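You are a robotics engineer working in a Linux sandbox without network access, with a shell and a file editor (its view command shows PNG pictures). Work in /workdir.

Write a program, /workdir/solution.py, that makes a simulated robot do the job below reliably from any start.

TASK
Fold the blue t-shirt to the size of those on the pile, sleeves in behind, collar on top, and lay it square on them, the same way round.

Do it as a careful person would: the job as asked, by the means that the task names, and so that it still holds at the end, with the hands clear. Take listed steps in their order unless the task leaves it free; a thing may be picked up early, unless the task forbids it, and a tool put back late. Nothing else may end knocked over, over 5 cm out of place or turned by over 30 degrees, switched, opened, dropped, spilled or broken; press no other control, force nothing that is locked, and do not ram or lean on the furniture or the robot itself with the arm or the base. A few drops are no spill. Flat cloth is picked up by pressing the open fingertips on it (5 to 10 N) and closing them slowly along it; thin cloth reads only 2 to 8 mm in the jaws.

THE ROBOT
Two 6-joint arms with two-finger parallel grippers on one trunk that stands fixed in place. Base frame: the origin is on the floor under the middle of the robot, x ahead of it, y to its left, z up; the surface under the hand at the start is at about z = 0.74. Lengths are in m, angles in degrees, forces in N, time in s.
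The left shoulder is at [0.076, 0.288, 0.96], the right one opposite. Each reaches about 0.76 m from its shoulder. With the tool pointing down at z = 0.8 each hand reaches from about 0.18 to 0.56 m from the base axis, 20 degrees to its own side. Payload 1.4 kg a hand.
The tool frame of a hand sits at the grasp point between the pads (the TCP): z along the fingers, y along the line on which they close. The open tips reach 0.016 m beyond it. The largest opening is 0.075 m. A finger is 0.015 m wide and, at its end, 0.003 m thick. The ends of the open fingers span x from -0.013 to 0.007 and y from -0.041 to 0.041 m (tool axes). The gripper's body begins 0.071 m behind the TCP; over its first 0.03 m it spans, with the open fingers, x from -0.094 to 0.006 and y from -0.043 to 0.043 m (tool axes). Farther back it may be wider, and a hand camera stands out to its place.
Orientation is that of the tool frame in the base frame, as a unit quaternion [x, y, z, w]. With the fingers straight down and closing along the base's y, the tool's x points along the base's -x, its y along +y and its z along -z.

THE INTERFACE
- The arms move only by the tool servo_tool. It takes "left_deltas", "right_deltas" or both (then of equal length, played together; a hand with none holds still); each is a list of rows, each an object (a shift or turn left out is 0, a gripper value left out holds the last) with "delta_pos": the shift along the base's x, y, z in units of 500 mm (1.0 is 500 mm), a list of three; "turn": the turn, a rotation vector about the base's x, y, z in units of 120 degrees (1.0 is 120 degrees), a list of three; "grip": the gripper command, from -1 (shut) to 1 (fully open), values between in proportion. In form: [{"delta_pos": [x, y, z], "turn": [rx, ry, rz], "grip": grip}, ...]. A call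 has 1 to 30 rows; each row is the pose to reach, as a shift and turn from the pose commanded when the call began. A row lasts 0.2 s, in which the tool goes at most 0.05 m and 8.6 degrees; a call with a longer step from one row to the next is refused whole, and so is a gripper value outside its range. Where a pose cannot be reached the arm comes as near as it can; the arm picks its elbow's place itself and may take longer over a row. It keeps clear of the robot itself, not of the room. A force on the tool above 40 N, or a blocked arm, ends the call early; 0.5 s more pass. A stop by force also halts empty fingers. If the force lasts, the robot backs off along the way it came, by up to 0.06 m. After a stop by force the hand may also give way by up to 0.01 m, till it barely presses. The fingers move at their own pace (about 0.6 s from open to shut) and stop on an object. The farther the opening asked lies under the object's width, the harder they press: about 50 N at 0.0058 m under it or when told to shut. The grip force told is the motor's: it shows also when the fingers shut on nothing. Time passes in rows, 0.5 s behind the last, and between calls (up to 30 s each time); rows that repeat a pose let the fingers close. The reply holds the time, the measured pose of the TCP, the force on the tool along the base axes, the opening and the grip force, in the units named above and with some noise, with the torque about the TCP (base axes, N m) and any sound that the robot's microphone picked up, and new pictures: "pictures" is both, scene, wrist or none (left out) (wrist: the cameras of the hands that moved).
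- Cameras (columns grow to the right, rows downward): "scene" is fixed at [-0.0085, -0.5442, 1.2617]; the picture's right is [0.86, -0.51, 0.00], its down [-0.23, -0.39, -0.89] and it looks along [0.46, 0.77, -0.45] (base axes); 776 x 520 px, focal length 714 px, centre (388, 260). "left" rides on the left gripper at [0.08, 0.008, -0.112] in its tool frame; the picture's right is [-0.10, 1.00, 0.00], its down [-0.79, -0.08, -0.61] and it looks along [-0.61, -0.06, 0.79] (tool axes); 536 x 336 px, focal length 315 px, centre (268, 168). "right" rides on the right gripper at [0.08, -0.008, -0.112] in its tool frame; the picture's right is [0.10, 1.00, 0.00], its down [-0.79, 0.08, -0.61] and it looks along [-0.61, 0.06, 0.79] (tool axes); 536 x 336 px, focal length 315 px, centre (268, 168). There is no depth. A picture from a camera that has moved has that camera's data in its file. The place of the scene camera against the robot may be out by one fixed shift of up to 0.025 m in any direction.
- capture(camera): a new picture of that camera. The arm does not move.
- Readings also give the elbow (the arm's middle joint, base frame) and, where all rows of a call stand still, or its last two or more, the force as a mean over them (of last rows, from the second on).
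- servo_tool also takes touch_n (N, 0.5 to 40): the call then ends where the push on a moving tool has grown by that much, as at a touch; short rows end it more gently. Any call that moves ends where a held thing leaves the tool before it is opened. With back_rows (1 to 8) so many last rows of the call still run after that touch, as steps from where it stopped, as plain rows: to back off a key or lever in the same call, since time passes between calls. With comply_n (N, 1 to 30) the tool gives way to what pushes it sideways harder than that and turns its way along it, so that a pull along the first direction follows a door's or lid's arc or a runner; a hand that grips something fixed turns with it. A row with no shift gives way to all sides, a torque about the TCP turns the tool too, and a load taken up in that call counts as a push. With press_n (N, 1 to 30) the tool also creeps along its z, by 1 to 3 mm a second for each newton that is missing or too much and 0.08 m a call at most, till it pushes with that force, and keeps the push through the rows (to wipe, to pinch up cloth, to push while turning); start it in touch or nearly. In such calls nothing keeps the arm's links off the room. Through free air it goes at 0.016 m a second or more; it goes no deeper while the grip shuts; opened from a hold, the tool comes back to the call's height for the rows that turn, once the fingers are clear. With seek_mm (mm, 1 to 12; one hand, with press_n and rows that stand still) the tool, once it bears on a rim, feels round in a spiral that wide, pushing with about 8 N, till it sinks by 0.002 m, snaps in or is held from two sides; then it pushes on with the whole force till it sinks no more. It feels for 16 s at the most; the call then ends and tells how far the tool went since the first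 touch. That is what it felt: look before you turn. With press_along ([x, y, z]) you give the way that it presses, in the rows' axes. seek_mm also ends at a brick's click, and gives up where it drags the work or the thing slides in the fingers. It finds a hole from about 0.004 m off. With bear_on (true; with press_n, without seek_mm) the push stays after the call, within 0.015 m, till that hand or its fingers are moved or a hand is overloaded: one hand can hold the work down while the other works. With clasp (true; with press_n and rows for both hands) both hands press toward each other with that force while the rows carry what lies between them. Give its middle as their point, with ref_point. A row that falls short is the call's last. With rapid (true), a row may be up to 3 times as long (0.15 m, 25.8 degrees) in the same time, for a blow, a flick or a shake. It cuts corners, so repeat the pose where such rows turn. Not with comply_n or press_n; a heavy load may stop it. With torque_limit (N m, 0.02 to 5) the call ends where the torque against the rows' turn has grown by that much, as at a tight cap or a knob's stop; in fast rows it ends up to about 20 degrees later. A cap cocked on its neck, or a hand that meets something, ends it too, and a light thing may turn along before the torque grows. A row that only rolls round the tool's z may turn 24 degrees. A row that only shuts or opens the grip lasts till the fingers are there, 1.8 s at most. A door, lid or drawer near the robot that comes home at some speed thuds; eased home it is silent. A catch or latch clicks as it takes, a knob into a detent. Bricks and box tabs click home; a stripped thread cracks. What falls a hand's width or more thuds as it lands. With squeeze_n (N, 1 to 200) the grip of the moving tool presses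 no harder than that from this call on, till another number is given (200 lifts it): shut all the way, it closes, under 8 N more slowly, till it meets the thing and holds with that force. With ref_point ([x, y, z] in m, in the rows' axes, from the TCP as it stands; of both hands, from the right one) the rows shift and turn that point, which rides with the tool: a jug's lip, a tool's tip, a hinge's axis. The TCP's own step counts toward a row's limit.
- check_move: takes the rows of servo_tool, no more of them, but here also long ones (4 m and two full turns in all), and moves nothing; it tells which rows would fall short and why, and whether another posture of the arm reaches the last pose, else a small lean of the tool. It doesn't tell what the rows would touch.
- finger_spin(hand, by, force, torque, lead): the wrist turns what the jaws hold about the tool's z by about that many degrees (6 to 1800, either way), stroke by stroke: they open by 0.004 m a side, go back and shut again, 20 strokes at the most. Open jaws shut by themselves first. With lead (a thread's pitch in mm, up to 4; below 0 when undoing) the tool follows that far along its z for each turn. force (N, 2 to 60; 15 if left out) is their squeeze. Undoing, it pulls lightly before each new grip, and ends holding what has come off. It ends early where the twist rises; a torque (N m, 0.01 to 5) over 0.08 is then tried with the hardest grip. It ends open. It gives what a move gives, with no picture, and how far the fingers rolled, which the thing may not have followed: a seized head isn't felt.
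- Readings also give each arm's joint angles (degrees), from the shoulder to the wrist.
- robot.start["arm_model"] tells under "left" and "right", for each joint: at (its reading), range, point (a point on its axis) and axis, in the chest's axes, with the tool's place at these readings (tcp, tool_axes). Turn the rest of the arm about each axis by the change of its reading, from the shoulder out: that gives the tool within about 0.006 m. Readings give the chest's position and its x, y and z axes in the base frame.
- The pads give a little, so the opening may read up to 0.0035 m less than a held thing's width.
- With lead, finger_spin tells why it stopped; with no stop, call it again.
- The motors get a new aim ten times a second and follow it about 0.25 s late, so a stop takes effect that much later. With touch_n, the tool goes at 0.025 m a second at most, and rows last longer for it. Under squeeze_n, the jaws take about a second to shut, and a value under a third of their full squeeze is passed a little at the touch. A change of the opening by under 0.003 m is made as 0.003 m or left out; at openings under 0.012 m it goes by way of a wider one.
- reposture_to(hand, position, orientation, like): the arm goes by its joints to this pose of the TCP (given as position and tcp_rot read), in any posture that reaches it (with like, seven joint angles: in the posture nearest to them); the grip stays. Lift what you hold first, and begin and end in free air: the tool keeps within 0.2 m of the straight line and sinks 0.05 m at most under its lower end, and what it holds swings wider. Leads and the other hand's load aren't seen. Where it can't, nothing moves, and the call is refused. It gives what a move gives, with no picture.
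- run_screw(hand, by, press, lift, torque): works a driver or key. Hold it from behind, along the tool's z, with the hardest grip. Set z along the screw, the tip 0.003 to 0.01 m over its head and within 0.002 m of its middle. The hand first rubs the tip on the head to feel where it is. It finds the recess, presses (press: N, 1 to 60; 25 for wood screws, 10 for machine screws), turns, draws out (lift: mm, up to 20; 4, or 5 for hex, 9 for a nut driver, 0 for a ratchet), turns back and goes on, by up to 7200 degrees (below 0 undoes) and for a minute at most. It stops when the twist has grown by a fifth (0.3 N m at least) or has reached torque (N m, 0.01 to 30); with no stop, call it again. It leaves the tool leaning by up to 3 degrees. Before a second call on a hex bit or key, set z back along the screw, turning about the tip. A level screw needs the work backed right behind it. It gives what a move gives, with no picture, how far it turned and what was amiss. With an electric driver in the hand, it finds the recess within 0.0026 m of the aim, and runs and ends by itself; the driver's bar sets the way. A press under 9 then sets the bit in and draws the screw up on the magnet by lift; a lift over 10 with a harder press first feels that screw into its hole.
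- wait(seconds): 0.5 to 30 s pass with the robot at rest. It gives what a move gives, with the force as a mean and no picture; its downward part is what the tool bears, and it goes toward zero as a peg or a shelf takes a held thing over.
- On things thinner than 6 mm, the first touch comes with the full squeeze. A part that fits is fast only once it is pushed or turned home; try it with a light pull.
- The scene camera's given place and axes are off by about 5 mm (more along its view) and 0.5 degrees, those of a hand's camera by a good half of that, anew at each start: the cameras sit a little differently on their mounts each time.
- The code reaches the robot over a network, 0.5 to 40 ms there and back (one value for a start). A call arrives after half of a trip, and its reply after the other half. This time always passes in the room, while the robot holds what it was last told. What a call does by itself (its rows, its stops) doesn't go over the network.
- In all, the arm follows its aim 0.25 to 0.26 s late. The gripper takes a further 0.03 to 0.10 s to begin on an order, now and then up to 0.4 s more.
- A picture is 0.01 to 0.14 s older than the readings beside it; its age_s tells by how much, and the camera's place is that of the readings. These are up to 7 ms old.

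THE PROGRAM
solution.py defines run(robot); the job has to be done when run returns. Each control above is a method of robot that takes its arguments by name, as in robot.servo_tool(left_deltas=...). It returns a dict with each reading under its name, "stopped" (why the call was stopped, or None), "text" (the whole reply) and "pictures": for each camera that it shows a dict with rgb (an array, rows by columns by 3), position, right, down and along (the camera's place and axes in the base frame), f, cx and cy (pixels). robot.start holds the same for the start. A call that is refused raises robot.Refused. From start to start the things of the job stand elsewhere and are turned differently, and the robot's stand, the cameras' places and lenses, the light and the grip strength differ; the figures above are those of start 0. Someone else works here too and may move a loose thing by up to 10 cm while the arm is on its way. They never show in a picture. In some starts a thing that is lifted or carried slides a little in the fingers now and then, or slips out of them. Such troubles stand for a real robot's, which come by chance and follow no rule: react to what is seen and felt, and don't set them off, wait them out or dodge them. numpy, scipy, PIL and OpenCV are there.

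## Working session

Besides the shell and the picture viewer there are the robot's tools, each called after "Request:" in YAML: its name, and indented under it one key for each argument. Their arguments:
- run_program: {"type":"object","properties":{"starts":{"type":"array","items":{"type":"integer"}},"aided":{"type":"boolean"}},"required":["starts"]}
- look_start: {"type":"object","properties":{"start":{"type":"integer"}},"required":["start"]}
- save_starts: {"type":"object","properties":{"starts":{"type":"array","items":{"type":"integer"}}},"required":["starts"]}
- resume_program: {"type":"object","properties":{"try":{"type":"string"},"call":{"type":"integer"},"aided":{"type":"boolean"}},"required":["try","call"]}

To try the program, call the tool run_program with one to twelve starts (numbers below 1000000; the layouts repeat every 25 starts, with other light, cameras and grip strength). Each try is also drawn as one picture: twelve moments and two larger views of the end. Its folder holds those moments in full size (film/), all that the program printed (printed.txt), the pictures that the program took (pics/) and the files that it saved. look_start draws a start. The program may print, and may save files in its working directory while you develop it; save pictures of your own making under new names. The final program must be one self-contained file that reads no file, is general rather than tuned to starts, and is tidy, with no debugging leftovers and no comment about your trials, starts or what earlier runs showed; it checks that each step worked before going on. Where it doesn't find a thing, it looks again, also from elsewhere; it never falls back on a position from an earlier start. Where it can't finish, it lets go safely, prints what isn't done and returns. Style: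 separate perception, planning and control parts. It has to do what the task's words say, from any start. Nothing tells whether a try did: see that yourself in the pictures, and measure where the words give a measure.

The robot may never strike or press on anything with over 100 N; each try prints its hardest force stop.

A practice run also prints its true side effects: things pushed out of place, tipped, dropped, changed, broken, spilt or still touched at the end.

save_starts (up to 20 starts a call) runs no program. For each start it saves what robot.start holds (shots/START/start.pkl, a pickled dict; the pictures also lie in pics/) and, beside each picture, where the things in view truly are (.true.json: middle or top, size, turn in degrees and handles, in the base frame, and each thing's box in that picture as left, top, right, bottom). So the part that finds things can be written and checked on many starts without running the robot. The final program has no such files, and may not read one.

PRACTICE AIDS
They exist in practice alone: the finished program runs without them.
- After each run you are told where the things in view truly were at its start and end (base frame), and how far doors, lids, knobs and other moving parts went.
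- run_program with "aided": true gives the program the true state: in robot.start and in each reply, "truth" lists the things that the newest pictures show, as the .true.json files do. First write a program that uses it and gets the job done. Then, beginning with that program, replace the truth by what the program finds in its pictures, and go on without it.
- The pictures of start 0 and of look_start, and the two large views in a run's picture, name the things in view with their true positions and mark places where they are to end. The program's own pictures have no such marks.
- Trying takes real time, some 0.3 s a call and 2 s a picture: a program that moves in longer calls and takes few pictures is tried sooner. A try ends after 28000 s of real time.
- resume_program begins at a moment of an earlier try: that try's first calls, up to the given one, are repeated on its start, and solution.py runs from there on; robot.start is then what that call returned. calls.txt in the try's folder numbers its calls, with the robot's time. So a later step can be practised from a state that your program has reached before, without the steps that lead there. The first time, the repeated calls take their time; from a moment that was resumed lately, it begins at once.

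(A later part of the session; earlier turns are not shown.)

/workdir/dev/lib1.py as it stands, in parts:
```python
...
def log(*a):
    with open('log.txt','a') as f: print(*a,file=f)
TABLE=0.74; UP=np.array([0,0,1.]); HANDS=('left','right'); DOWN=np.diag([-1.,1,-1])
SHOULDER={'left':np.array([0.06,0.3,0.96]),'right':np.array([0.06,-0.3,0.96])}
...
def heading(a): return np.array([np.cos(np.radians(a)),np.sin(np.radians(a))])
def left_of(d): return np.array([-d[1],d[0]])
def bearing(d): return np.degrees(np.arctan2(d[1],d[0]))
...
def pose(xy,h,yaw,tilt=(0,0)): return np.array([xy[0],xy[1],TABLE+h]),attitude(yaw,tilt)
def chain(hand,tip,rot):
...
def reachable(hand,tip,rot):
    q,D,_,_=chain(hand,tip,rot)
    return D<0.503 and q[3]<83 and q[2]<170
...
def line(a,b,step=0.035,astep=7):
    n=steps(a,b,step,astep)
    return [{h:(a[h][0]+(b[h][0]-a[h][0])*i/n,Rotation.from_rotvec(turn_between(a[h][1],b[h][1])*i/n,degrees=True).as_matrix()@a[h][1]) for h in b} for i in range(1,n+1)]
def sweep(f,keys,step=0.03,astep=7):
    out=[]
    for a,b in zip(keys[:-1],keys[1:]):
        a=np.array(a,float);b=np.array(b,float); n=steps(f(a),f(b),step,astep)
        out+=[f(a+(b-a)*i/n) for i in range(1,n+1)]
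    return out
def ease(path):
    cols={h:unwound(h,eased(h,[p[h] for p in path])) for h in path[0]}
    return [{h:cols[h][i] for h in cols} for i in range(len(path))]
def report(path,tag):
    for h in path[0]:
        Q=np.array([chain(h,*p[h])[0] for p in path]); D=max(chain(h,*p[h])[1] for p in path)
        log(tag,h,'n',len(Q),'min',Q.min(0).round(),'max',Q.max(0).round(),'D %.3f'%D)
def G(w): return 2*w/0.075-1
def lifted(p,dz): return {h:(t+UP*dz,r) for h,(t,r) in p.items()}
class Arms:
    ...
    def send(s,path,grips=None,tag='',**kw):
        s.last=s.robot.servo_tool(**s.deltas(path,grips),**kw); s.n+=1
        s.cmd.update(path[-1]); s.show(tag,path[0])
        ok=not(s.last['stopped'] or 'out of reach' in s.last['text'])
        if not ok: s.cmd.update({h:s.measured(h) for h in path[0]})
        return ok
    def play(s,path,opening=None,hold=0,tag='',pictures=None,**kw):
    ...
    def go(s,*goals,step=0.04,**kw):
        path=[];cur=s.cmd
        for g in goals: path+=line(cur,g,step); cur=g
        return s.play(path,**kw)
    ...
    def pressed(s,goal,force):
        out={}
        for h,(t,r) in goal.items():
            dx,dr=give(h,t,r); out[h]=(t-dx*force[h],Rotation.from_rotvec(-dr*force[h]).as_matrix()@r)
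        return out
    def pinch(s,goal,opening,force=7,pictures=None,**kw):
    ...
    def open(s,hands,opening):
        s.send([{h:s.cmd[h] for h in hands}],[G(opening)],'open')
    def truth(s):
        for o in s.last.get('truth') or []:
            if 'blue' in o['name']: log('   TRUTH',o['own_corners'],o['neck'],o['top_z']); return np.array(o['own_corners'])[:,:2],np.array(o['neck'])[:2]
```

View /workdir/v/a.png

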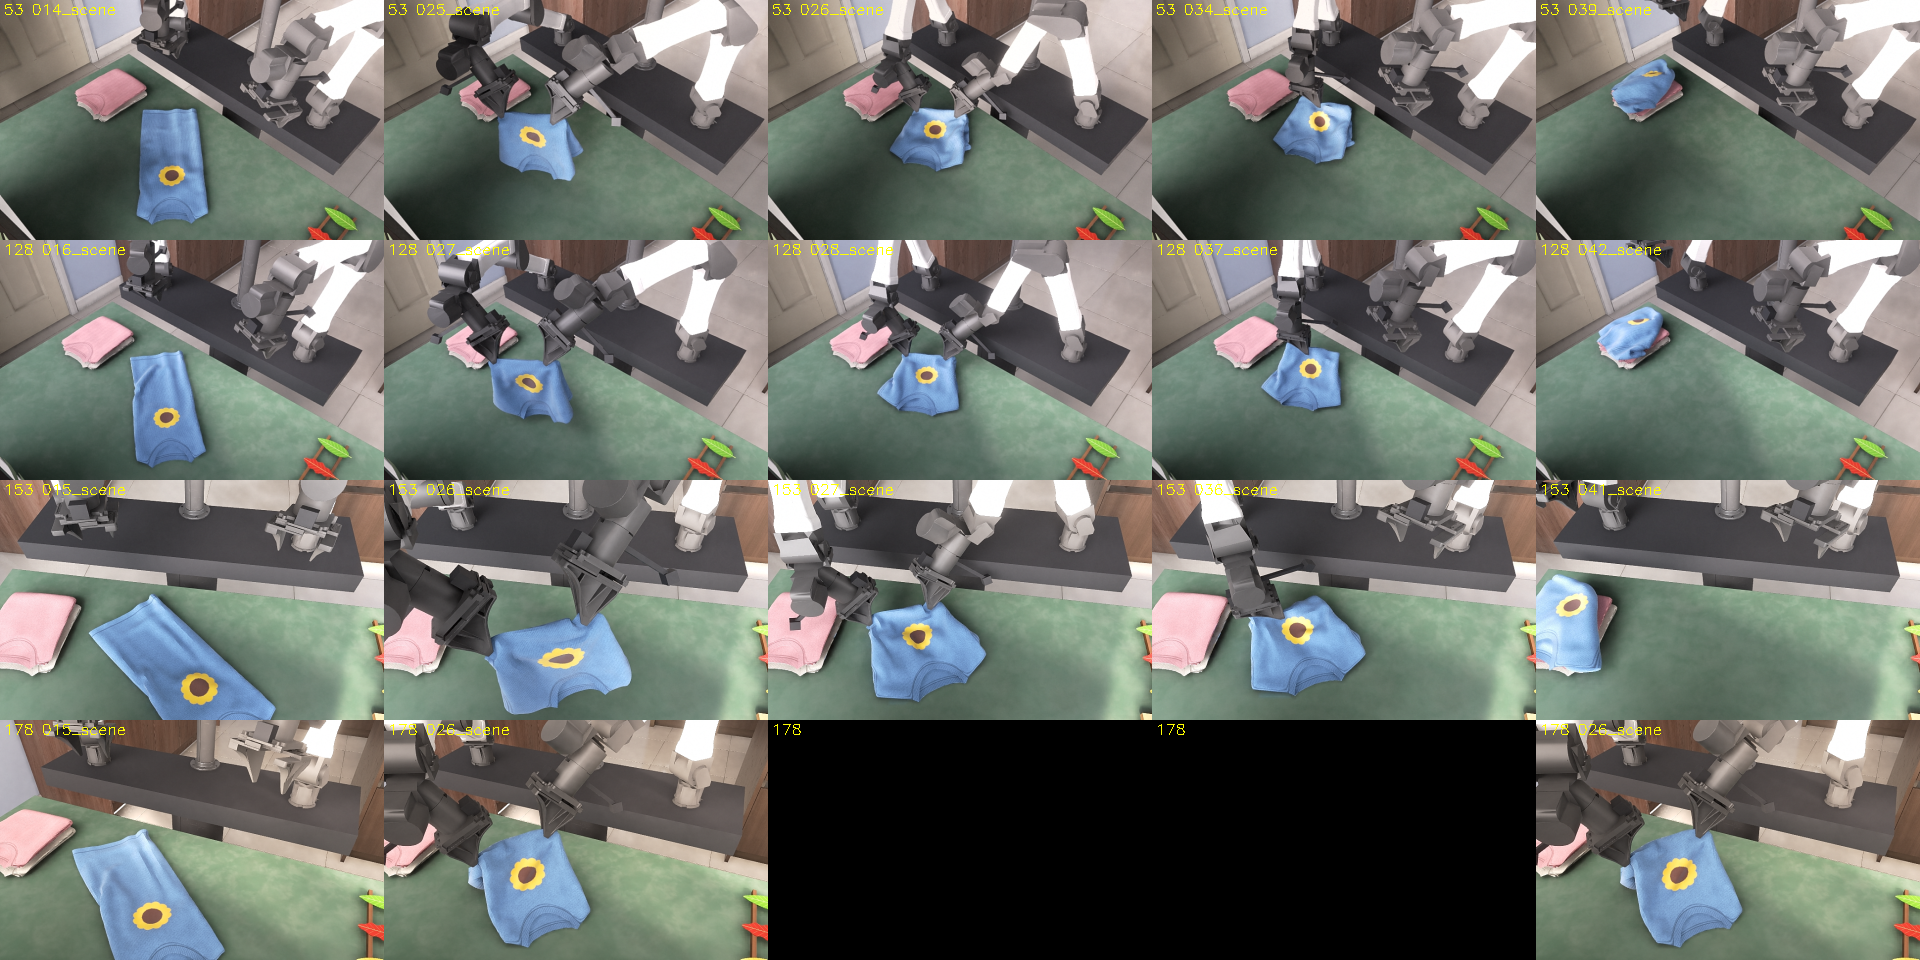

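```bash
cd /workdir; cat >> dev/lib1.py <<'E'
def pair(k):
    return {'left':pose(k[0:2],k[2],k[3],k[4:6]),'right':pose(k[6:8],k[8],k[9],k[10:12])}
def pitch_for(hand,xy,yaw,least=0,h0=0):
    for t in range(least,56):
        if all(reachable(hand,*pose(xy,h0+h,yaw,t*heading(yaw))) for h in(-0.03,0.04)): break
    return t*heading(yaw)
def plough(r,d,track,opening=0.02,pictures=None):
    now={h:r.cmd[h] for h in d}
    r.open(d,opening)
    at=lambda s,z:{h:(np.array([*(t[:2]+s*d[h]),TABLE+z]),R) for h,(t,R) in now.items()}
    outs=[at(*a) for a in track]
    r.go(*outs,step=0.012,tag='plough'); r.go(lifted(outs[-1],0.06),tag='away')
def slide(r,path,force,opening=0.0,tag='slide'):
    path=ease(path); want={h:force for h in path[0]}
    g=path[0]
    r.go(lifted(g,0.08),opening=opening,tag='above')
    down=line(r.cmd,lifted(g,0.02),0.03)+line(lifted(g,0.02),g,0.007)+line(g,r.pressed(g,want),0.007)
    r.send(down+[down[-1]]*2,None,'press')
    rows=[r.pressed(p,want) for p in path]
    out=[];cur=r.cmd
    for p in rows: out+=line(cur,p,0.045,8); cur=p
    out+=[out[-1]]*2
    for i in range(0,len(out),30): r.send(out[i:i+30],None,tag)
    up=line(r.cmd,path[-1],0.015)+line(path[-1],lifted(path[-1],0.06),0.03)
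    r.send(up,None,'up')
def viewpoint(hand,target,height=0.40,ray=43):
    target=np.array([target[0],target[1],TABLE]); base=SHOULDER[hand]; best=None
    az=bearing(target-base); a=np.radians(ray); side=1 if hand=='right' else -1
    for back in np.arange(0,0.4,0.03):
        for rel in(90,75,60,45,30):
            yaw=az+side*rel
            eye=target+height*UP-back*np.array([*heading(az),0]); d=(target-eye)/np.linalg.norm(target-eye)
            y=np.array([*left_of(heading(yaw)),0]); y-=d*(y@d); y/=np.linalg.norm(y); w=np.cross(y,d)
            rot=np.column_stack([np.cos(a)*w-np.sin(a)*d,y,np.sin(a)*w+np.cos(a)*d])
            tip=eye-rot@[0.08,0,-0.128]
            if reachable(hand,tip,rot) and abs(chain(hand,tip,rot)[0][5])<108: return tip,rot
E
cat > dev/e12.py <<'E'
PARK={'left':pose((0.25,0.3),0.22,-10,(10,0)),'right':pose((0.25,-0.3),0.22,10,(10,0))}
def ridge(k):
    x,y,A,h,half,ol,pl,pr,lean=k
    c=np.array([x,y]); u=heading(A); v=left_of(u)
    return {'left':pose(c+half*u,h,A+ol,pl*heading(A+ol)-lean*v),'right':pose(c-half*u,h,A,pr*u-lean*v)}
def planF(hem,th,V):
    u=heading(th); v=left_of(u); c=hem+0.21*u+0.092*v; ol=-20
    pl=np.linalg.norm(pitch_for('left',c+0.18*u,th+ol)); pr=np.linalg.norm(pitch_for('right',c-0.18*u,th))
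    A=V['A']; F=np.array(V['F']); v=left_of(heading(A)); hf=0.182
    K=lambda d,h,pl,pr,lean:[*(F-d*v),A,h,hf,ol,pl,pr,lean]
    k0=[*c,th,0,0.18,ol,pl,pr,0]; k0b=list(k0); k0b[3]=0.05
    top=K(0.02,0.345,15,20,25); W=V['W']
    return [k0,k0b,K(0.03,0.2,pl,15,15),top],[top,K(0.02,0.325,15,20,25),K(0.17,W,15,10,20),K(0.085,W*0.55,10,5,15),K(0.17-W-0.005,0.022,10,5,10)]
def cross(k):
    x,y,A,h,half,pl,pr,lean=k
    c=np.array([x,y]); u=heading(A); v=left_of(u)
    return {'left':pose(c+half*v,h,A-90,-pl*v+lean*u),'right':pose(c-half*v,h,A+90,pr*v+lean*u)}
def planR(M,A,V):
    u=heading(A); h=V['hR']; w=V['wR']; run=V['run']
    K=lambda s,h,lean:[*(M-s*u),A,h,w+(0.002 if h else 0),30,30,lean]
    return [K(0,0,0),K(0.01,0.04,0),K(0.05,h,10),K(run-0.08,h,20),K(run,0.03,15)]
def one(k):
    return {'right':pose(k[:2],k[2],k[3],k[4:6])}
BASE=dict(A=55,F=(0.43,0.25),W=0.175,hR=0.09,wR=0.066,run=0.38,opR=0.06,uR=0.215,opT=0.06,inT=0.025,hT=0.09,relT='plough')
VAR={53:{},128:dict(hR=0.06,inT=0.04,relT='spread'),153:dict(hR=0.12,opT=0.075,inT=0.02),178:dict(opR=0.075,opT=0.075,inT=0.045,relT='spread'),3:dict(W=0.165,hR=0.075,inT=0.012),78:dict(hR=0.15,hT=0.07,opT=0.05,inT=0.03,relT='spread'),203:dict(hR=0.105,opR=0.05,hT=0.12),228:dict(hR=0.045,inT=0.012,relT='spread')}
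def run(robot):
    st=int(os.getcwd().split('start')[-1].split('_')[0])
    V={**BASE,**VAR.get(st,{})}; log('VAR',VAR.get(st))
    r=Arms(robot); c,neck=r.truth(); hem=(c[0]+c[1])/2; th=bearing(neck-hem)
    ka,kb=planF(hem,th,V); g=ridge(ka[0])
    r.go({'left':lifted(g,0.15)['left']},opening=0.06,tag='above'); r.go(lifted(g,0.04),opening=0.06,tag='above')
    r.pinch(g,0.06)
    if not r.play(sweep(ridge,ka),hold=4,tag='hang',opening=0): return
    if not r.play(sweep(ridge,kb,0.025),hold=1,tag='lay'): return
    A=V['A']; u=heading(A); v=left_of(u); F=np.array(kb[-1][:2])
    plough(r,{h:v for h in HANDS},[(0.02,0.018),(0.035,0.009),(0.065,0.009)])
    r.go({'right':PARK['right'],'left':viewpoint('left',F-0.08*v,0.45)},opening=0.075,hold=1,pictures='both',tag='look1'); c,neck=r.truth()
    M=neck-(0.434-V['uR'])*u; M-=v*((M-F)@v+0.075); log('M',M,'neck off',(neck-M)@v)
    k=planR(M,A,V); g=cross(k[0]); w=list(k[0]); w[3]=0.12; w[4]=0.11
    r.go(cross(w),lifted(g,0.04),opening=V['opR'],tag='above'); r.pinch(lifted(g,0.004),V['opR'])
    mid=list((np.array(k[2])+np.array(k[3]))/2)
    if not r.play(sweep(cross,k[:3]+[mid],0.02),tag='roll',pictures='both',opening=0): return
    if not r.play(sweep(cross,[mid,k[3]],0.02),tag='roll',pictures='both'): return
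    if not r.play(sweep(cross,k[3:],0.02),hold=1,tag='down',pictures='both'): return
    plough(r,{h:-u for h in HANDS},[(0.02,0.026),(0.035,0.016),(0.06,0.016)])
    S=np.array(k[-1][:2])-0.02*u
    r.go({'right':PARK['right'],'left':viewpoint('left',S+0.11*u,0.36)},opening=0.075,hold=1,pictures='both',tag='look2'); c,neck=r.truth()
    P=np.array([0.377,-0.335]); C=neck-0.11*u; E=P+[0.114+0.03+0.11,0]
    r.go({'left':PARK['left']})
    keys=[[*C,0.02,A,0,0],[0.5,C[1],0.02,20,5,0],[0.6,-0.13,0.02,5,25,0],[*E,0.02,0,25,0]]
    slide(r,[one(keys[0])]+sweep(one,keys,0.015,3),4,opening=0.075)
    r.go({'right':viewpoint('right',E,0.36)},hold=1,pictures='both',tag='look3'); c,neck=r.truth()
    p=neck-[0.215-V['inT'],0]; h=V['hT']; xe=P[0]-0.114+V['inT']*0.5; far=P[0]+0.114
    keys=[[*p,0,-90,0,0],[p[0]-0.005,p[1],0.04,-90,5,0],[far+0.02,p[1],h,-90,10,0],[far-0.03,P[1],h,-90,10,0],[far-0.10,P[1],0.075,-90,10,0],[xe,P[1],0.068,-90,5,0]]
    g=one(keys[0]); r.go(lifted(g,0.06),opening=V['opT'],tag='above'); r.pinch(lifted(g,0.008),V['opT'])
    if not r.play(sweep(one,keys[:4],0.015),tag='climb',pictures='both',opening=0): return
    if not r.play(sweep(one,keys[3:],0.015),hold=1,tag='drag',pictures='both'): return
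    if V['relT']=='plough': plough(r,{'right':np.array([-1.,0])},[(0.02,0.066),(0.035,0.058),(0.06,0.058)])
    else:
        k=list(keys[-1]); k[2]=0.048; k[4]=0; r.go(one(k),step=0.007,hold=2,tag='set')
        n=8; r.send([lifted({'right':r.cmd['right']},0.0003*(i%2)) for i in range(n)],[G(V['opT']*(i+1)/n) for i in range(n)],'spread')
        r.go(lifted({'right':r.cmd['right']},0.08))
    r.go({'right':viewpoint('right',P,0.38)},opening=0.075,hold=1,pictures='both',tag='look4'); r.truth()
if __name__=='__main__':
    ka,kb=planF(np.array([0.302,0.008]),24.6,BASE)
    report(ease(sweep(ridge,ka)),'a');report(ease(sweep(ridge,kb)),'b')
    v=left_of(heading(55)); M=np.array(kb[-1][:2])-0.075*v; log(M)
    k=planR(M,55,BASE); log(np.array(k)); report(ease(sweep(cross,k)),'R')
    for h,t,z in(('left',M,0.45),('left',(0.35,0),0.36),('right',(0.63,-0.335),0.36),('right',(0.377,-0.335),0.38)):
        p=viewpoint(h,t,z); log(p[0],chain(h,*p)[0].round())
E
cat dev/lib1.py dev/e12.py > solution.py; rm -f log.txt; python solution.py; cat log.txt; rm log.txt
```

```text
   ease left [0 0 0 0 0 0 0 0 0 0 0 0 3 6]
   ease right [ 0  0  0  0  0  0  0  0  1  4  7 10 13 16]
a left n 14 min [ -5.  33.  41.  48. -14. -23.] max [17. 68. 70. 70.  3. -9.] D 0.502
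a right n 14 min [ 57.  32.  43.  63. -27.   2.] max [64. 63. 54. 74.  0. 33.] D 0.500
   ease left [ 4  2  2  4  4  4  6  8 10  7  4  2  0  0  0  0  0  0]
   ease right [12 10  8  6  4  2  2  2  2  0  0  0  0  0  0  0  0  0]
b left n 18 min [  4.  32.  40.  34. -14. -32.] max [ 17.  58.  81.  70.  -4. -19.] D 0.503
b right n 18 min [ 44.  35.  40.  60. -27. -13.] max [ 64.  65.  51.  76. -10.   6.] D 0.503
[0.483 0.213]
[[ 0.483  0.213 55.     0.     0.066 30.    30.     0.   ]
 [ 0.478  0.205 55.     0.04   0.068 30.    30.     0.   ]
 [ 0.455  0.172 55.     0.09   0.068 30.    30.    10.   ]
 [ 0.311 -0.033 55.     0.09   0.068 30.    30.    20.   ]
 [ 0.265 -0.099 55.     0.03   0.068 30.    30.    15.   ]]
   ease right [40 40 37 34 31 28 25 22 19 16 13 10  7  4  1  0  0  0]
   unwind right [ 0  0  0  0  0  0  0  0  1  3  4  6  8 11 13 15 17 20]
R left n 18 min [-78.   4. 110.  -0. -15. -39.] max [ -4.  34. 137.  28.  33.  28.] D 0.345
R right n 18 min [  20.   22.   40.   26.   29. -108.] max [  40.   76.  123.   41.   36. -106.] D 0.503
[0.388 0.262 1.049] [-35.  12.  91.  82.  46.  57.]
[0.358 0.033 0.952] [-64.  37.  77.  78.  42.  65.]
[ 0.555 -0.359  0.959] [ 12.  51.  51.  74. -46. -69.]
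[ 0.374 -0.364  0.972] [ 16.  23.  94.  82. -39. -61.]
```

```bash
cd /workdir; cat dev/lib1.py
```

```text
import os, sys, time, pickle
import numpy as np, cv2
from scipy.spatial.transform import Rotation
np.set_printoptions(suppress=True,linewidth=200,precision=3)
def log(*a):
    with open('log.txt','a') as f: print(*a,file=f)
TABLE=0.74; UP=np.array([0,0,1.]); HANDS=('left','right'); DOWN=np.diag([-1.,1,-1])
SHOULDER={'left':np.array([0.06,0.3,0.96]),'right':np.array([0.06,-0.3,0.96])}
STIFF=np.array([80,72,80,20,30,30.])
TIP=0.016
def heading(a): return np.array([np.cos(np.radians(a)),np.sin(np.radians(a))])
def left_of(d): return np.array([-d[1],d[0]])
def bearing(d): return np.degrees(np.arctan2(d[1],d[0]))
def attitude(yaw,tilt=(0,0)):
    return Rotation.from_rotvec([tilt[1],-tilt[0],0],degrees=True).as_matrix()@Rotation.from_euler('z',yaw,degrees=True).as_matrix()@DOWN
def pose(xy,h,yaw,tilt=(0,0)): return np.array([xy[0],xy[1],TABLE+h]),attitude(yaw,tilt)
def chain(hand,tip,rot):
    base=SHOULDER[hand]; z=rot[:,2]
    wrist=tip-0.0435*rot[:,0]-(0.1667+TIP)*z
    az=np.arctan2(wrist[1]-base[1],wrist[0]-base[0]); e=np.array([np.cos(az),np.sin(az),0]); n=np.array([-e[1],e[0],0])
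    phi=np.arctan2(z@e,z[2])%(2*np.pi); d=np.sin(phi)*e+np.cos(phi)*UP
    j4=wrist-0.0738*d; j2=base+0.02*e; r,zz=(j4-j2)@e,(j4-j2)[2]; D=np.hypot(r,zz); L1,L2=0.264,0.2523
    b=np.arccos(np.clip((D*D-L1*L1-L2*L2)/(2*L1*L2),-1,1))
    q2=np.arctan2(r,zz)-np.arctan2(L2*np.sin(b),L1+L2*np.cos(b)); q3=b+np.radians(13.77)
    a5=np.cross(d,n); q6=np.arctan2(np.cross(a5,-rot[:,0])@z,a5@-rot[:,0])
    q=np.degrees([az,q2,q3,phi-q2-q3,np.arcsin(z@n),q6])
    return q,D,np.array([base,j2,j2+L1*(np.sin(q2)*e+np.cos(q2)*UP),j4,wrist,wrist]),np.array([UP,n,n,n,a5,z])
def reachable(hand,tip,rot):
    q,D,_,_=chain(hand,tip,rot)
    return D<0.503 and q[3]<83 and q[2]<170
def give(hand,tip,rot):
    _,_,P,A=chain(hand,tip,rot); J=np.cross(A,tip-P); dq=J[:,2]/STIFF
    return J.T@dq,A.T@dq
def eased(hand,path):
    need=[];ax=[]
    for tip,rot in path:
        n=chain(hand,tip,rot)[3][1]
        for t in range(0,61,2):
            if reachable(hand,tip,Rotation.from_rotvec(-n*np.radians(t)).as_matrix()@rot): break
        need.append(t); ax.append(n)
    need=np.array(need,float); i=np.arange(len(need))
    need=(need[None,:]-3*np.abs(i[:,None]-i[None,:])).max(1)
    if need.max()>0: log('   ease',hand,need.astype(int))
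    return [(tip,Rotation.from_rotvec(-n*np.radians(t)).as_matrix()@rot) for (tip,rot),t,n in zip(path,need,ax)]
def unwound(hand,path):
    over=np.array([chain(hand,*p)[0][5] for p in path]); sign=np.sign(over[np.abs(over).argmax()])
    need=np.maximum(over*sign-108,0); i=np.arange(len(need))
    need=(need[None,:]-3*np.abs(i[:,None]-i[None,:])).max(1)
    if need.max()>0: log('   unwind',hand,need.astype(int))
    return [(tip,rot@Rotation.from_euler('z',-sign*t,degrees=True).as_matrix()) for (tip,rot),t in zip(path,need)]
def turn_between(a,b): return Rotation.from_matrix(b@a.T).as_rotvec(degrees=True)
def steps(a,b,step,astep):
    return max(1,*[int(np.ceil(max(np.linalg.norm(a[h][0]-b[h][0])/step,np.linalg.norm(turn_between(a[h][1],b[h][1]))/astep))) for h in b])
def line(a,b,step=0.035,astep=7):
    n=steps(a,b,step,astep)
    return [{h:(a[h][0]+(b[h][0]-a[h][0])*i/n,Rotation.from_rotvec(turn_between(a[h][1],b[h][1])*i/n,degrees=True).as_matrix()@a[h][1]) for h in b} for i in range(1,n+1)]
def sweep(f,keys,step=0.03,astep=7):
    out=[]
    for a,b in zip(keys[:-1],keys[1:]):
        a=np.array(a,float);b=np.array(b,float); n=steps(f(a),f(b),step,astep)
        out+=[f(a+(b-a)*i/n) for i in range(1,n+1)]
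    return out
def ease(path):
    cols={h:unwound(h,eased(h,[p[h] for p in path])) for h in path[0]}
    return [{h:cols[h][i] for h in cols} for i in range(len(path))]
def report(path,tag):
    for h in path[0]:
        Q=np.array([chain(h,*p[h])[0] for p in path]); D=max(chain(h,*p[h])[1] for p in path)
        log(tag,h,'n',len(Q),'min',Q.min(0).round(),'max',Q.max(0).round(),'D %.3f'%D)
def G(w): return 2*w/0.075-1
def lifted(p,dz): return {h:(t+UP*dz,r) for h,(t,r) in p.items()}
class Arms:
    def __init__(s,robot):
        s.robot=robot; s.last=robot.start; s.t0=time.time(); s.cmd={h:s.measured(h) for h in HANDS}; s.n=0
    def measured(s,h):
        rot=Rotation.from_quat(s.last[h+'_tcp_rot']).as_matrix()
        return np.array(s.last[h+'_position'])+TIP*rot[:,2],rot
    def force(s,h): return np.array(s.last.get(h+'_mean force',s.last[h+'_wrist_force']))
    def gap(s,h): return s.last[h+'_finger_gap']
    def show(s,tag,hs):
        L=s.last
        log('[%s] #%d t=%.1f wall=%.0f'%(tag,s.n,L['time_s'],time.time()-s.t0))
        for h in hs:
            p,Rm=s.measured(h)
            log('    ',h[0],p,'err',((p-s.cmd[h][0])*1000).round(0),turn_between(s.cmd[h][1],Rm).round(0),'F',s.force(h).round(1),'gap',s.gap(h),L[h+'_grasp_force'])
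        for l in L['text'].split('\n'):
            if not l.startswith(('left_','right_','chest','time_s','left joints allow','right joints allow','pictures','stops so')): log('     >>',l)
    def deltas(s,path,grips=None):
        a={}
        for h in path[0]:
            t0,r0=s.cmd[h]; rows=[]
            for i,p in enumerate(path):
                t,r=p[h]
                row={'delta_pos':((t-TIP*r[:,2]-t0+TIP*r0[:,2])/0.5).tolist(),'turn':(turn_between(r0,r)/120).tolist()}
                if grips is not None: row['grip']=float(grips[i])
                rows.append(row)
            a[h+'_deltas']=rows
        return a
    def send(s,path,grips=None,tag='',**kw):
        s.last=s.robot.servo_tool(**s.deltas(path,grips),**kw); s.n+=1
        s.cmd.update(path[-1]); s.show(tag,path[0])
        ok=not(s.last['stopped'] or 'out of reach' in s.last['text'])
        if not ok: s.cmd.update({h:s.measured(h) for h in path[0]})
        return ok
    def play(s,path,opening=None,hold=0,tag='',pictures=None,**kw):
        rows=[]; cur=s.cmd
        for p in ease(path): rows+=line(cur,p,0.045,8); cur=p
        rows+=[rows[-1]]*hold
        for i in range(0,len(rows),30):
            part=rows[i:i+30]; k=dict(kw)
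            if pictures and i+30>=len(rows): k['pictures']=pictures
            if not s.send(part,None if opening is None else [G(opening)]*len(part),tag,**k): return False
        return True
    def go(s,*goals,step=0.04,**kw):
        path=[];cur=s.cmd
        for g in goals: path+=line(cur,g,step); cur=g
        return s.play(path,**kw)
    def check(s,path,tag=''):
        path=ease(path); report(path,tag)
        for i in range(0,len(path),30):
            try: log('CHECK',tag,i,s.robot.check_move(**s.deltas(path[i:i+30]))['text'][:700])
            except s.robot.Refused as e: log('CHECK refused',tag,e)
    def pressed(s,goal,force):
        out={}
        for h,(t,r) in goal.items():
            dx,dr=give(h,t,r); out[h]=(t-dx*force[h],Rotation.from_rotvec(-dr*force[h]).as_matrix()@r)
        return out
    def pinch(s,goal,opening,force=7,pictures=None,**kw):
        goal={h:(t+UP*max(0.007*-r[2,0],0.013*r[2,0]),r) for h,(t,r) in goal.items()}
        want={h:force for h in goal}
        path=line(s.cmd,lifted(goal,0.02),0.03)+line(lifted(goal,0.02),goal,0.007)+line(goal,s.pressed(goal,want),0.007)
        s.send(path+[path[-1]]*3,[G(opening)]*(len(path)+3),'press')
        for k in range(2):
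            F={h:s.force(h)[2] for h in goal}
            if all(f>force-1.5 for f in F.values()): break
            want={h:want[h]+np.clip(force-F[h],0,4) for h in goal}
            path=line(s.cmd,s.pressed(goal,want),0.007); s.send(path+[path[-1]]*3,None,'press+')
        at=s.pressed(goal,want); n=8
        if not s.send([lifted(at,0.0003*(i%2)) for i in range(n)],[G(opening*(1-(i+1)/n)) for i in range(n)],'close',**({'pictures':pictures} if pictures else {}),**kw):
            s.send(line(s.cmd,at,0.01),None,'again'); s.send([at],[-1],'shut')
    def open(s,hands,opening):
        s.send([{h:s.cmd[h] for h in hands}],[G(opening)],'open')
    def truth(s):
        for o in s.last.get('truth') or []:
            if 'blue' in o['name']: log('   TRUTH',o['own_corners'],o['neck'],o['top_z']); return np.array(o['own_corners'])[:,:2],np.array(o['neck'])[:2]
def pair(k):
    return {'left':pose(k[0:2],k[2],k[3],k[4:6]),'right':pose(k[6:8],k[8],k[9],k[10:12])}
def pitch_for(hand,xy,yaw,least=0,h0=0):
    for t in range(least,56):
        if all(reachable(hand,*pose(xy,h0+h,yaw,t*heading(yaw))) for h in(-0.03,0.04)): break
    return t*heading(yaw)
def plough(r,d,track,opening=0.02,pictures=None):
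    now={h:r.cmd[h] for h in d}
    r.open(d,opening)
    at=lambda s,z:{h:(np.array([*(t[:2]+s*d[h]),TABLE+z]),R) for h,(t,R) in now.items()}
    outs=[at(*a) for a in track]
    r.go(*outs,step=0.012,tag='plough'); r.go(lifted(outs[-1],0.06),tag='away')
def slide(r,path,force,opening=0.0,tag='slide'):
    path=ease(path); want={h:force for h in path[0]}
    g=path[0]
    r.go(lifted(g,0.08),opening=opening,tag='above')
    down=line(r.cmd,lifted(g,0.02),0.03)+line(lifted(g,0.02),g,0.007)+line(g,r.pressed(g,want),0.007)
    r.send(down+[down[-1]]*2,None,'press')
    rows=[r.pressed(p,want) for p in path]
    out=[];cur=r.cmd
    for p in rows: out+=line(cur,p,0.045,8); cur=p
    out+=[out[-1]]*2
    for i in range(0,len(out),30): r.send(out[i:i+30],None,tag)
    up=line(r.cmd,path[-1],0.015)+line(path[-1],lifted(path[-1],0.06),0.03)
    r.send(up,None,'up')
def viewpoint(hand,target,height=0.40,ray=43):
    target=np.array([target[0],target[1],TABLE]); base=SHOULDER[hand]; best=None
    az=bearing(target-base); a=np.radians(ray); side=1 if hand=='right' else -1
    for back in np.arange(0,0.4,0.03):
        for rel in(90,75,60,45,30):
            yaw=az+side*rel
            eye=target+height*UP-back*np.array([*heading(az),0]); d=(target-eye)/np.linalg.norm(target-eye)
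            y=np.array([*left_of(heading(yaw)),0]); y-=d*(y@d); y/=np.linalg.norm(y); w=np.cross(y,d)
            rot=np.column_stack([np.cos(a)*w-np.sin(a)*d,y,np.sin(a)*w+np.cos(a)*d])
            tip=eye-rot@[0.08,0,-0.128]
            if reachable(hand,tip,rot) and abs(chain(hand,tip,rot)[0][5])<108: return tip,rot
```

```bash
cd /workdir; cat dev/e12.py; cat dev/views.py dev/common.py dev/zoom.py; ls runs | tail -30
```

```text
PARK={'left':pose((0.25,0.3),0.22,-10,(10,0)),'right':pose((0.25,-0.3),0.22,10,(10,0))}
def ridge(k):
    x,y,A,h,half,ol,pl,pr,lean=k
    c=np.array([x,y]); u=heading(A); v=left_of(u)
    return {'left':pose(c+half*u,h,A+ol,pl*heading(A+ol)-lean*v),'right':pose(c-half*u,h,A,pr*u-lean*v)}
def planF(hem,th,V):
    u=heading(th); v=left_of(u); c=hem+0.21*u+0.092*v; ol=-20
    pl=np.linalg.norm(pitch_for('left',c+0.18*u,th+ol)); pr=np.linalg.norm(pitch_for('right',c-0.18*u,th))
    A=V['A']; F=np.array(V['F']); v=left_of(heading(A)); hf=0.182
    K=lambda d,h,pl,pr,lean:[*(F-d*v),A,h,hf,ol,pl,pr,lean]
    k0=[*c,th,0,0.18,ol,pl,pr,0]; k0b=list(k0); k0b[3]=0.05
    top=K(0.02,0.345,15,20,25); W=V['W']
    return [k0,k0b,K(0.03,0.2,pl,15,15),top],[top,K(0.02,0.325,15,20,25),K(0.17,W,15,10,20),K(0.085,W*0.55,10,5,15),K(0.17-W-0.005,0.022,10,5,10)]
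def cross(k):
    x,y,A,h,half,pl,pr,lean=k
    c=np.array([x,y]); u=heading(A); v=left_of(u)
    return {'left':pose(c+half*v,h,A-90,-pl*v+lean*u),'right':pose(c-half*v,h,A+90,pr*v+lean*u)}
def planR(M,A,V):
    u=heading(A); h=V['hR']; w=V['wR']; run=V['run']
    K=lambda s,h,lean:[*(M-s*u),A,h,w+(0.002 if h else 0),30,30,lean]
    return [K(0,0,0),K(0.01,0.04,0),K(0.05,h,10),K(run-0.08,h,20),K(run,0.03,15)]
def one(k):
    return {'right':pose(k[:2],k[2],k[3],k[4:6])}
BASE=dict(A=55,F=(0.43,0.25),W=0.175,hR=0.09,wR=0.066,run=0.38,opR=0.06,uR=0.215,opT=0.06,inT=0.025,hT=0.09,relT='plough')
VAR={53:{},128:dict(hR=0.06,inT=0.04,relT='spread'),153:dict(hR=0.12,opT=0.075,inT=0.02),178:dict(opR=0.075,opT=0.075,inT=0.045,relT='spread'),3:dict(W=0.165,hR=0.075,inT=0.012),78:dict(hR=0.15,hT=0.07,opT=0.05,inT=0.03,relT='spread'),203:dict(hR=0.105,opR=0.05,hT=0.12),228:dict(hR=0.045,inT=0.012,relT='spread')}
def run(robot):
    st=int(os.getcwd().split('start')[-1].split('_')[0])
    V={**BASE,**VAR.get(st,{})}; log('VAR',VAR.get(st))
    r=Arms(robot); c,neck=r.truth(); hem=(c[0]+c[1])/2; th=bearing(neck-hem)
    ka,kb=planF(hem,th,V); g=ridge(ka[0])
    r.go({'left':lifted(g,0.15)['left']},opening=0.06,tag='above'); r.go(lifted(g,0.04),opening=0.06,tag='above')
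    r.pinch(g,0.06)
    if not r.play(sweep(ridge,ka),hold=4,tag='hang',opening=0): return
    if not r.play(sweep(ridge,kb,0.025),hold=1,tag='lay'): return
    A=V['A']; u=heading(A); v=left_of(u); F=np.array(kb[-1][:2])
    plough(r,{h:v for h in HANDS},[(0.02,0.018),(0.035,0.009),(0.065,0.009)])
    r.go({'right':PARK['right'],'left':viewpoint('left',F-0.08*v,0.45)},opening=0.075,hold=1,pictures='both',tag='look1'); c,neck=r.truth()
    M=neck-(0.434-V['uR'])*u; M-=v*((M-F)@v+0.075); log('M',M,'neck off',(neck-M)@v)
    k=planR(M,A,V); g=cross(k[0]); w=list(k[0]); w[3]=0.12; w[4]=0.11
    r.go(cross(w),lifted(g,0.04),opening=V['opR'],tag='above'); r.pinch(lifted(g,0.004),V['opR'])
    mid=list((np.array(k[2])+np.array(k[3]))/2)
    if not r.play(sweep(cross,k[:3]+[mid],0.02),tag='roll',pictures='both',opening=0): return
    if not r.play(sweep(cross,[mid,k[3]],0.02),tag='roll',pictures='both'): return
    if not r.play(sweep(cross,k[3:],0.02),hold=1,tag='down',pictures='both'): return
    plough(r,{h:-u for h in HANDS},[(0.02,0.026),(0.035,0.016),(0.06,0.016)])
    S=np.array(k[-1][:2])-0.02*u
    r.go({'right':PARK['right'],'left':viewpoint('left',S+0.11*u,0.36)},opening=0.075,hold=1,pictures='both',tag='look2'); c,neck=r.truth()
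    P=np.array([0.377,-0.335]); C=neck-0.11*u; E=P+[0.114+0.03+0.11,0]
    r.go({'left':PARK['left']})
    keys=[[*C,0.02,A,0,0],[0.5,C[1],0.02,20,5,0],[0.6,-0.13,0.02,5,25,0],[*E,0.02,0,25,0]]
    slide(r,[one(keys[0])]+sweep(one,keys,0.015,3),4,opening=0.075)
    r.go({'right':viewpoint('right',E,0.36)},hold=1,pictures='both',tag='look3'); c,neck=r.truth()
    p=neck-[0.215-V['inT'],0]; h=V['hT']; xe=P[0]-0.114+V['inT']*0.5; far=P[0]+0.114
    keys=[[*p,0,-90,0,0],[p[0]-0.005,p[1],0.04,-90,5,0],[far+0.02,p[1],h,-90,10,0],[far-0.03,P[1],h,-90,10,0],[far-0.10,P[1],0.075,-90,10,0],[xe,P[1],0.068,-90,5,0]]
    g=one(keys[0]); r.go(lifted(g,0.06),opening=V['opT'],tag='above'); r.pinch(lifted(g,0.008),V['opT'])
    if not r.play(sweep(one,keys[:4],0.015),tag='climb',pictures='both',opening=0): return
    if not r.play(sweep(one,keys[3:],0.015),hold=1,tag='drag',pictures='both'): return
    if V['relT']=='plough': plough(r,{'right':np.array([-1.,0])},[(0.02,0.066),(0.035,0.058),(0.06,0.058)])
    else:
        k=list(keys[-1]); k[2]=0.048; k[4]=0; r.go(one(k),step=0.007,hold=2,tag='set')
        n=8; r.send([lifted({'right':r.cmd['right']},0.0003*(i%2)) for i in range(n)],[G(V['opT']*(i+1)/n) for i in range(n)],'spread')
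        r.go(lifted({'right':r.cmd['right']},0.08))
    r.go({'right':viewpoint('right',P,0.38)},opening=0.075,hold=1,pictures='both',tag='look4'); r.truth()
if __name__=='__main__':
    ka,kb=planF(np.array([0.302,0.008]),24.6,BASE)
    report(ease(sweep(ridge,ka)),'a');report(ease(sweep(ridge,kb)),'b')
    v=left_of(heading(55)); M=np.array(kb[-1][:2])-0.075*v; log(M)
    k=planR(M,55,BASE); log(np.array(k)); report(ease(sweep(cross,k)),'R')
    for h,t,z in(('left',M,0.45),('left',(0.35,0),0.36),('right',(0.63,-0.335),0.36),('right',(0.377,-0.335),0.38)):
        p=viewpoint(h,t,z); log(p[0],chain(h,*p)[0].round())
"""top-down rectified views from the wrist cameras (nominal calibration): rows = starts, cols = chosen picture sets"""
import sys,glob,re,numpy as np,cv2
sys.path.insert(0,'/workdir/dev'); from common import *
run=sys.argv[1]; idx=[int(i) for i in sys.argv[2].split(',')]; cams=sys.argv[3].split(','); w=int(sys.argv[4]); starts=sys.argv[5:]
ims=[]
for s in starts:
    for i in idx:
        for cam in cams:
            fs=sorted(glob.glob(f'/workdir/runs/{run}_start{s}/pics/*_{cam}.png'))
            try: f=fs[i]; im=cv2.imread(f)
            except IndexError: f='none'; im=np.zeros((336,536,3),'u1')
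            if cam!='scene': im=im[::-1,::-1]
            im=cv2.resize(im,(w,int(w*336/536)),interpolation=cv2.INTER_AREA); cv2.putText(im,f'{s} {f.split("/")[-1][:-4]}',(3,14),0,0.5,(0,255,255),1); ims.append(im)
n=len(idx)*len(cams)
cv2.imwrite('/workdir/v/a.png',tile(ims,n if n>=3 else n*(4//n)))
import json,pickle,numpy as np,cv2
def load(i):
    s=pickle.load(open(f'/workdir/shots/{i}/start.pkl','rb'))
    t=json.load(open(f'/workdir/shots/{i}/pics/000_scene.true.json'))['things']
    return s,{o['name']:o for o in t}
def project(p,P):
    d=np.asarray(P,float)-np.asarray(p['position'])
    z=d@np.asarray(p['along'])
    return np.stack([p['cx']+p['f']*(d@np.asarray(p['right']))/z,p['cy']+p['f']*(d@np.asarray(p['down']))/z],-1),z
def shirt_pose(o):
    c=np.array(o['centre'][:2]); n=np.array(o['neck'][:2]); d=n-c
    return c,np.arctan2(d[1],d[0])
def rect(p,origin,ang,ur,vr,res,z=0.742):
    u=np.arange(ur[1],ur[0],-res); v=np.arange(vr[1],vr[0],-res)
    U,V=np.meshgrid(u,v,indexing='ij')
    X=origin[0]+U*np.cos(ang)-V*np.sin(ang); Y=origin[1]+U*np.sin(ang)+V*np.cos(ang)
    px,zz=project(p,np.stack([X,Y,np.full_like(X,z)],-1))
    px[zz<0.01]=-10
    return cv2.remap(np.ascontiguousarray(p['rgb']),px[...,0].astype('f4')-0.5,px[...,1].astype('f4')-0.5,cv2.INTER_LINEAR)
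def loadpic(path):
    p=json.load(open(path[:-4]+'.json')); p['rgb']=cv2.imread(path)[...,::-1].copy(); return p
def grid(im,ur,vr,res,step=0.05):
    im=im.copy(); ov=im.copy()
    for u in np.arange(np.ceil(ur[0]/step)*step,ur[1],step): cv2.line(ov,(0,int((ur[1]-u)/res)),(5000,int((ur[1]-u)/res)),(255,255,255),1)
    for v in np.arange(np.ceil(vr[0]/step)*step,vr[1],step): cv2.line(ov,(int((vr[1]-v)/res),0),(int((vr[1]-v)/res),5000),(255,255,255),1)
    return cv2.addWeighted(im,0.7,ov,0.3,0)
def tile(ims,cols):
    ims=list(ims)+[ims[0]*0]*(-len(ims)%cols)
    return np.vstack([np.hstack(ims[k:k+cols]) for k in range(0,len(ims),cols)])
import cv2,glob,numpy as np,sys
run,cam,idx,x0,y0,w,h,sc,cols=sys.argv[1],sys.argv[2],int(sys.argv[3]),*map(int,sys.argv[4:8]),float(sys.argv[8]),int(sys.argv[9])
ims=[]
for s in sys.argv[10:]:
    f=sorted(glob.glob(f'runs/{run}_start{s}/pics/*_{cam}.png'))[idx]
    im=cv2.imread(f)
    if cam!='scene': im=im[::-1,::-1]
    im=cv2.resize(im[y0:y0+h,x0:x0+w],None,fx=sc,fy=sc,interpolation=cv2.INTER_CUBIC); cv2.putText(im,str(s),(5,25),0,0.8,(0,255,255),2); ims.append(im)
ims+=[ims[0]*0]*(-len(ims)%cols)
cv2.imwrite('v/a.png',np.vstack([np.hstack(ims[i:i+cols]) for i in range(0,len(ims),cols)]))
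014_start131
014_start156
014_start181
014_start206
014_start231
014_start256
014_start281
014_start306
014_start31
014_start56
014_start81
015_start106
015_start131
015_start156
015_start181
015_start206
015_start231
015_start256
015_start281
015_start306
015_start31
015_start56
015_start81
016_start6
017_start106
017_start131
017_start156
017_start31
017_start56
017_start81
```

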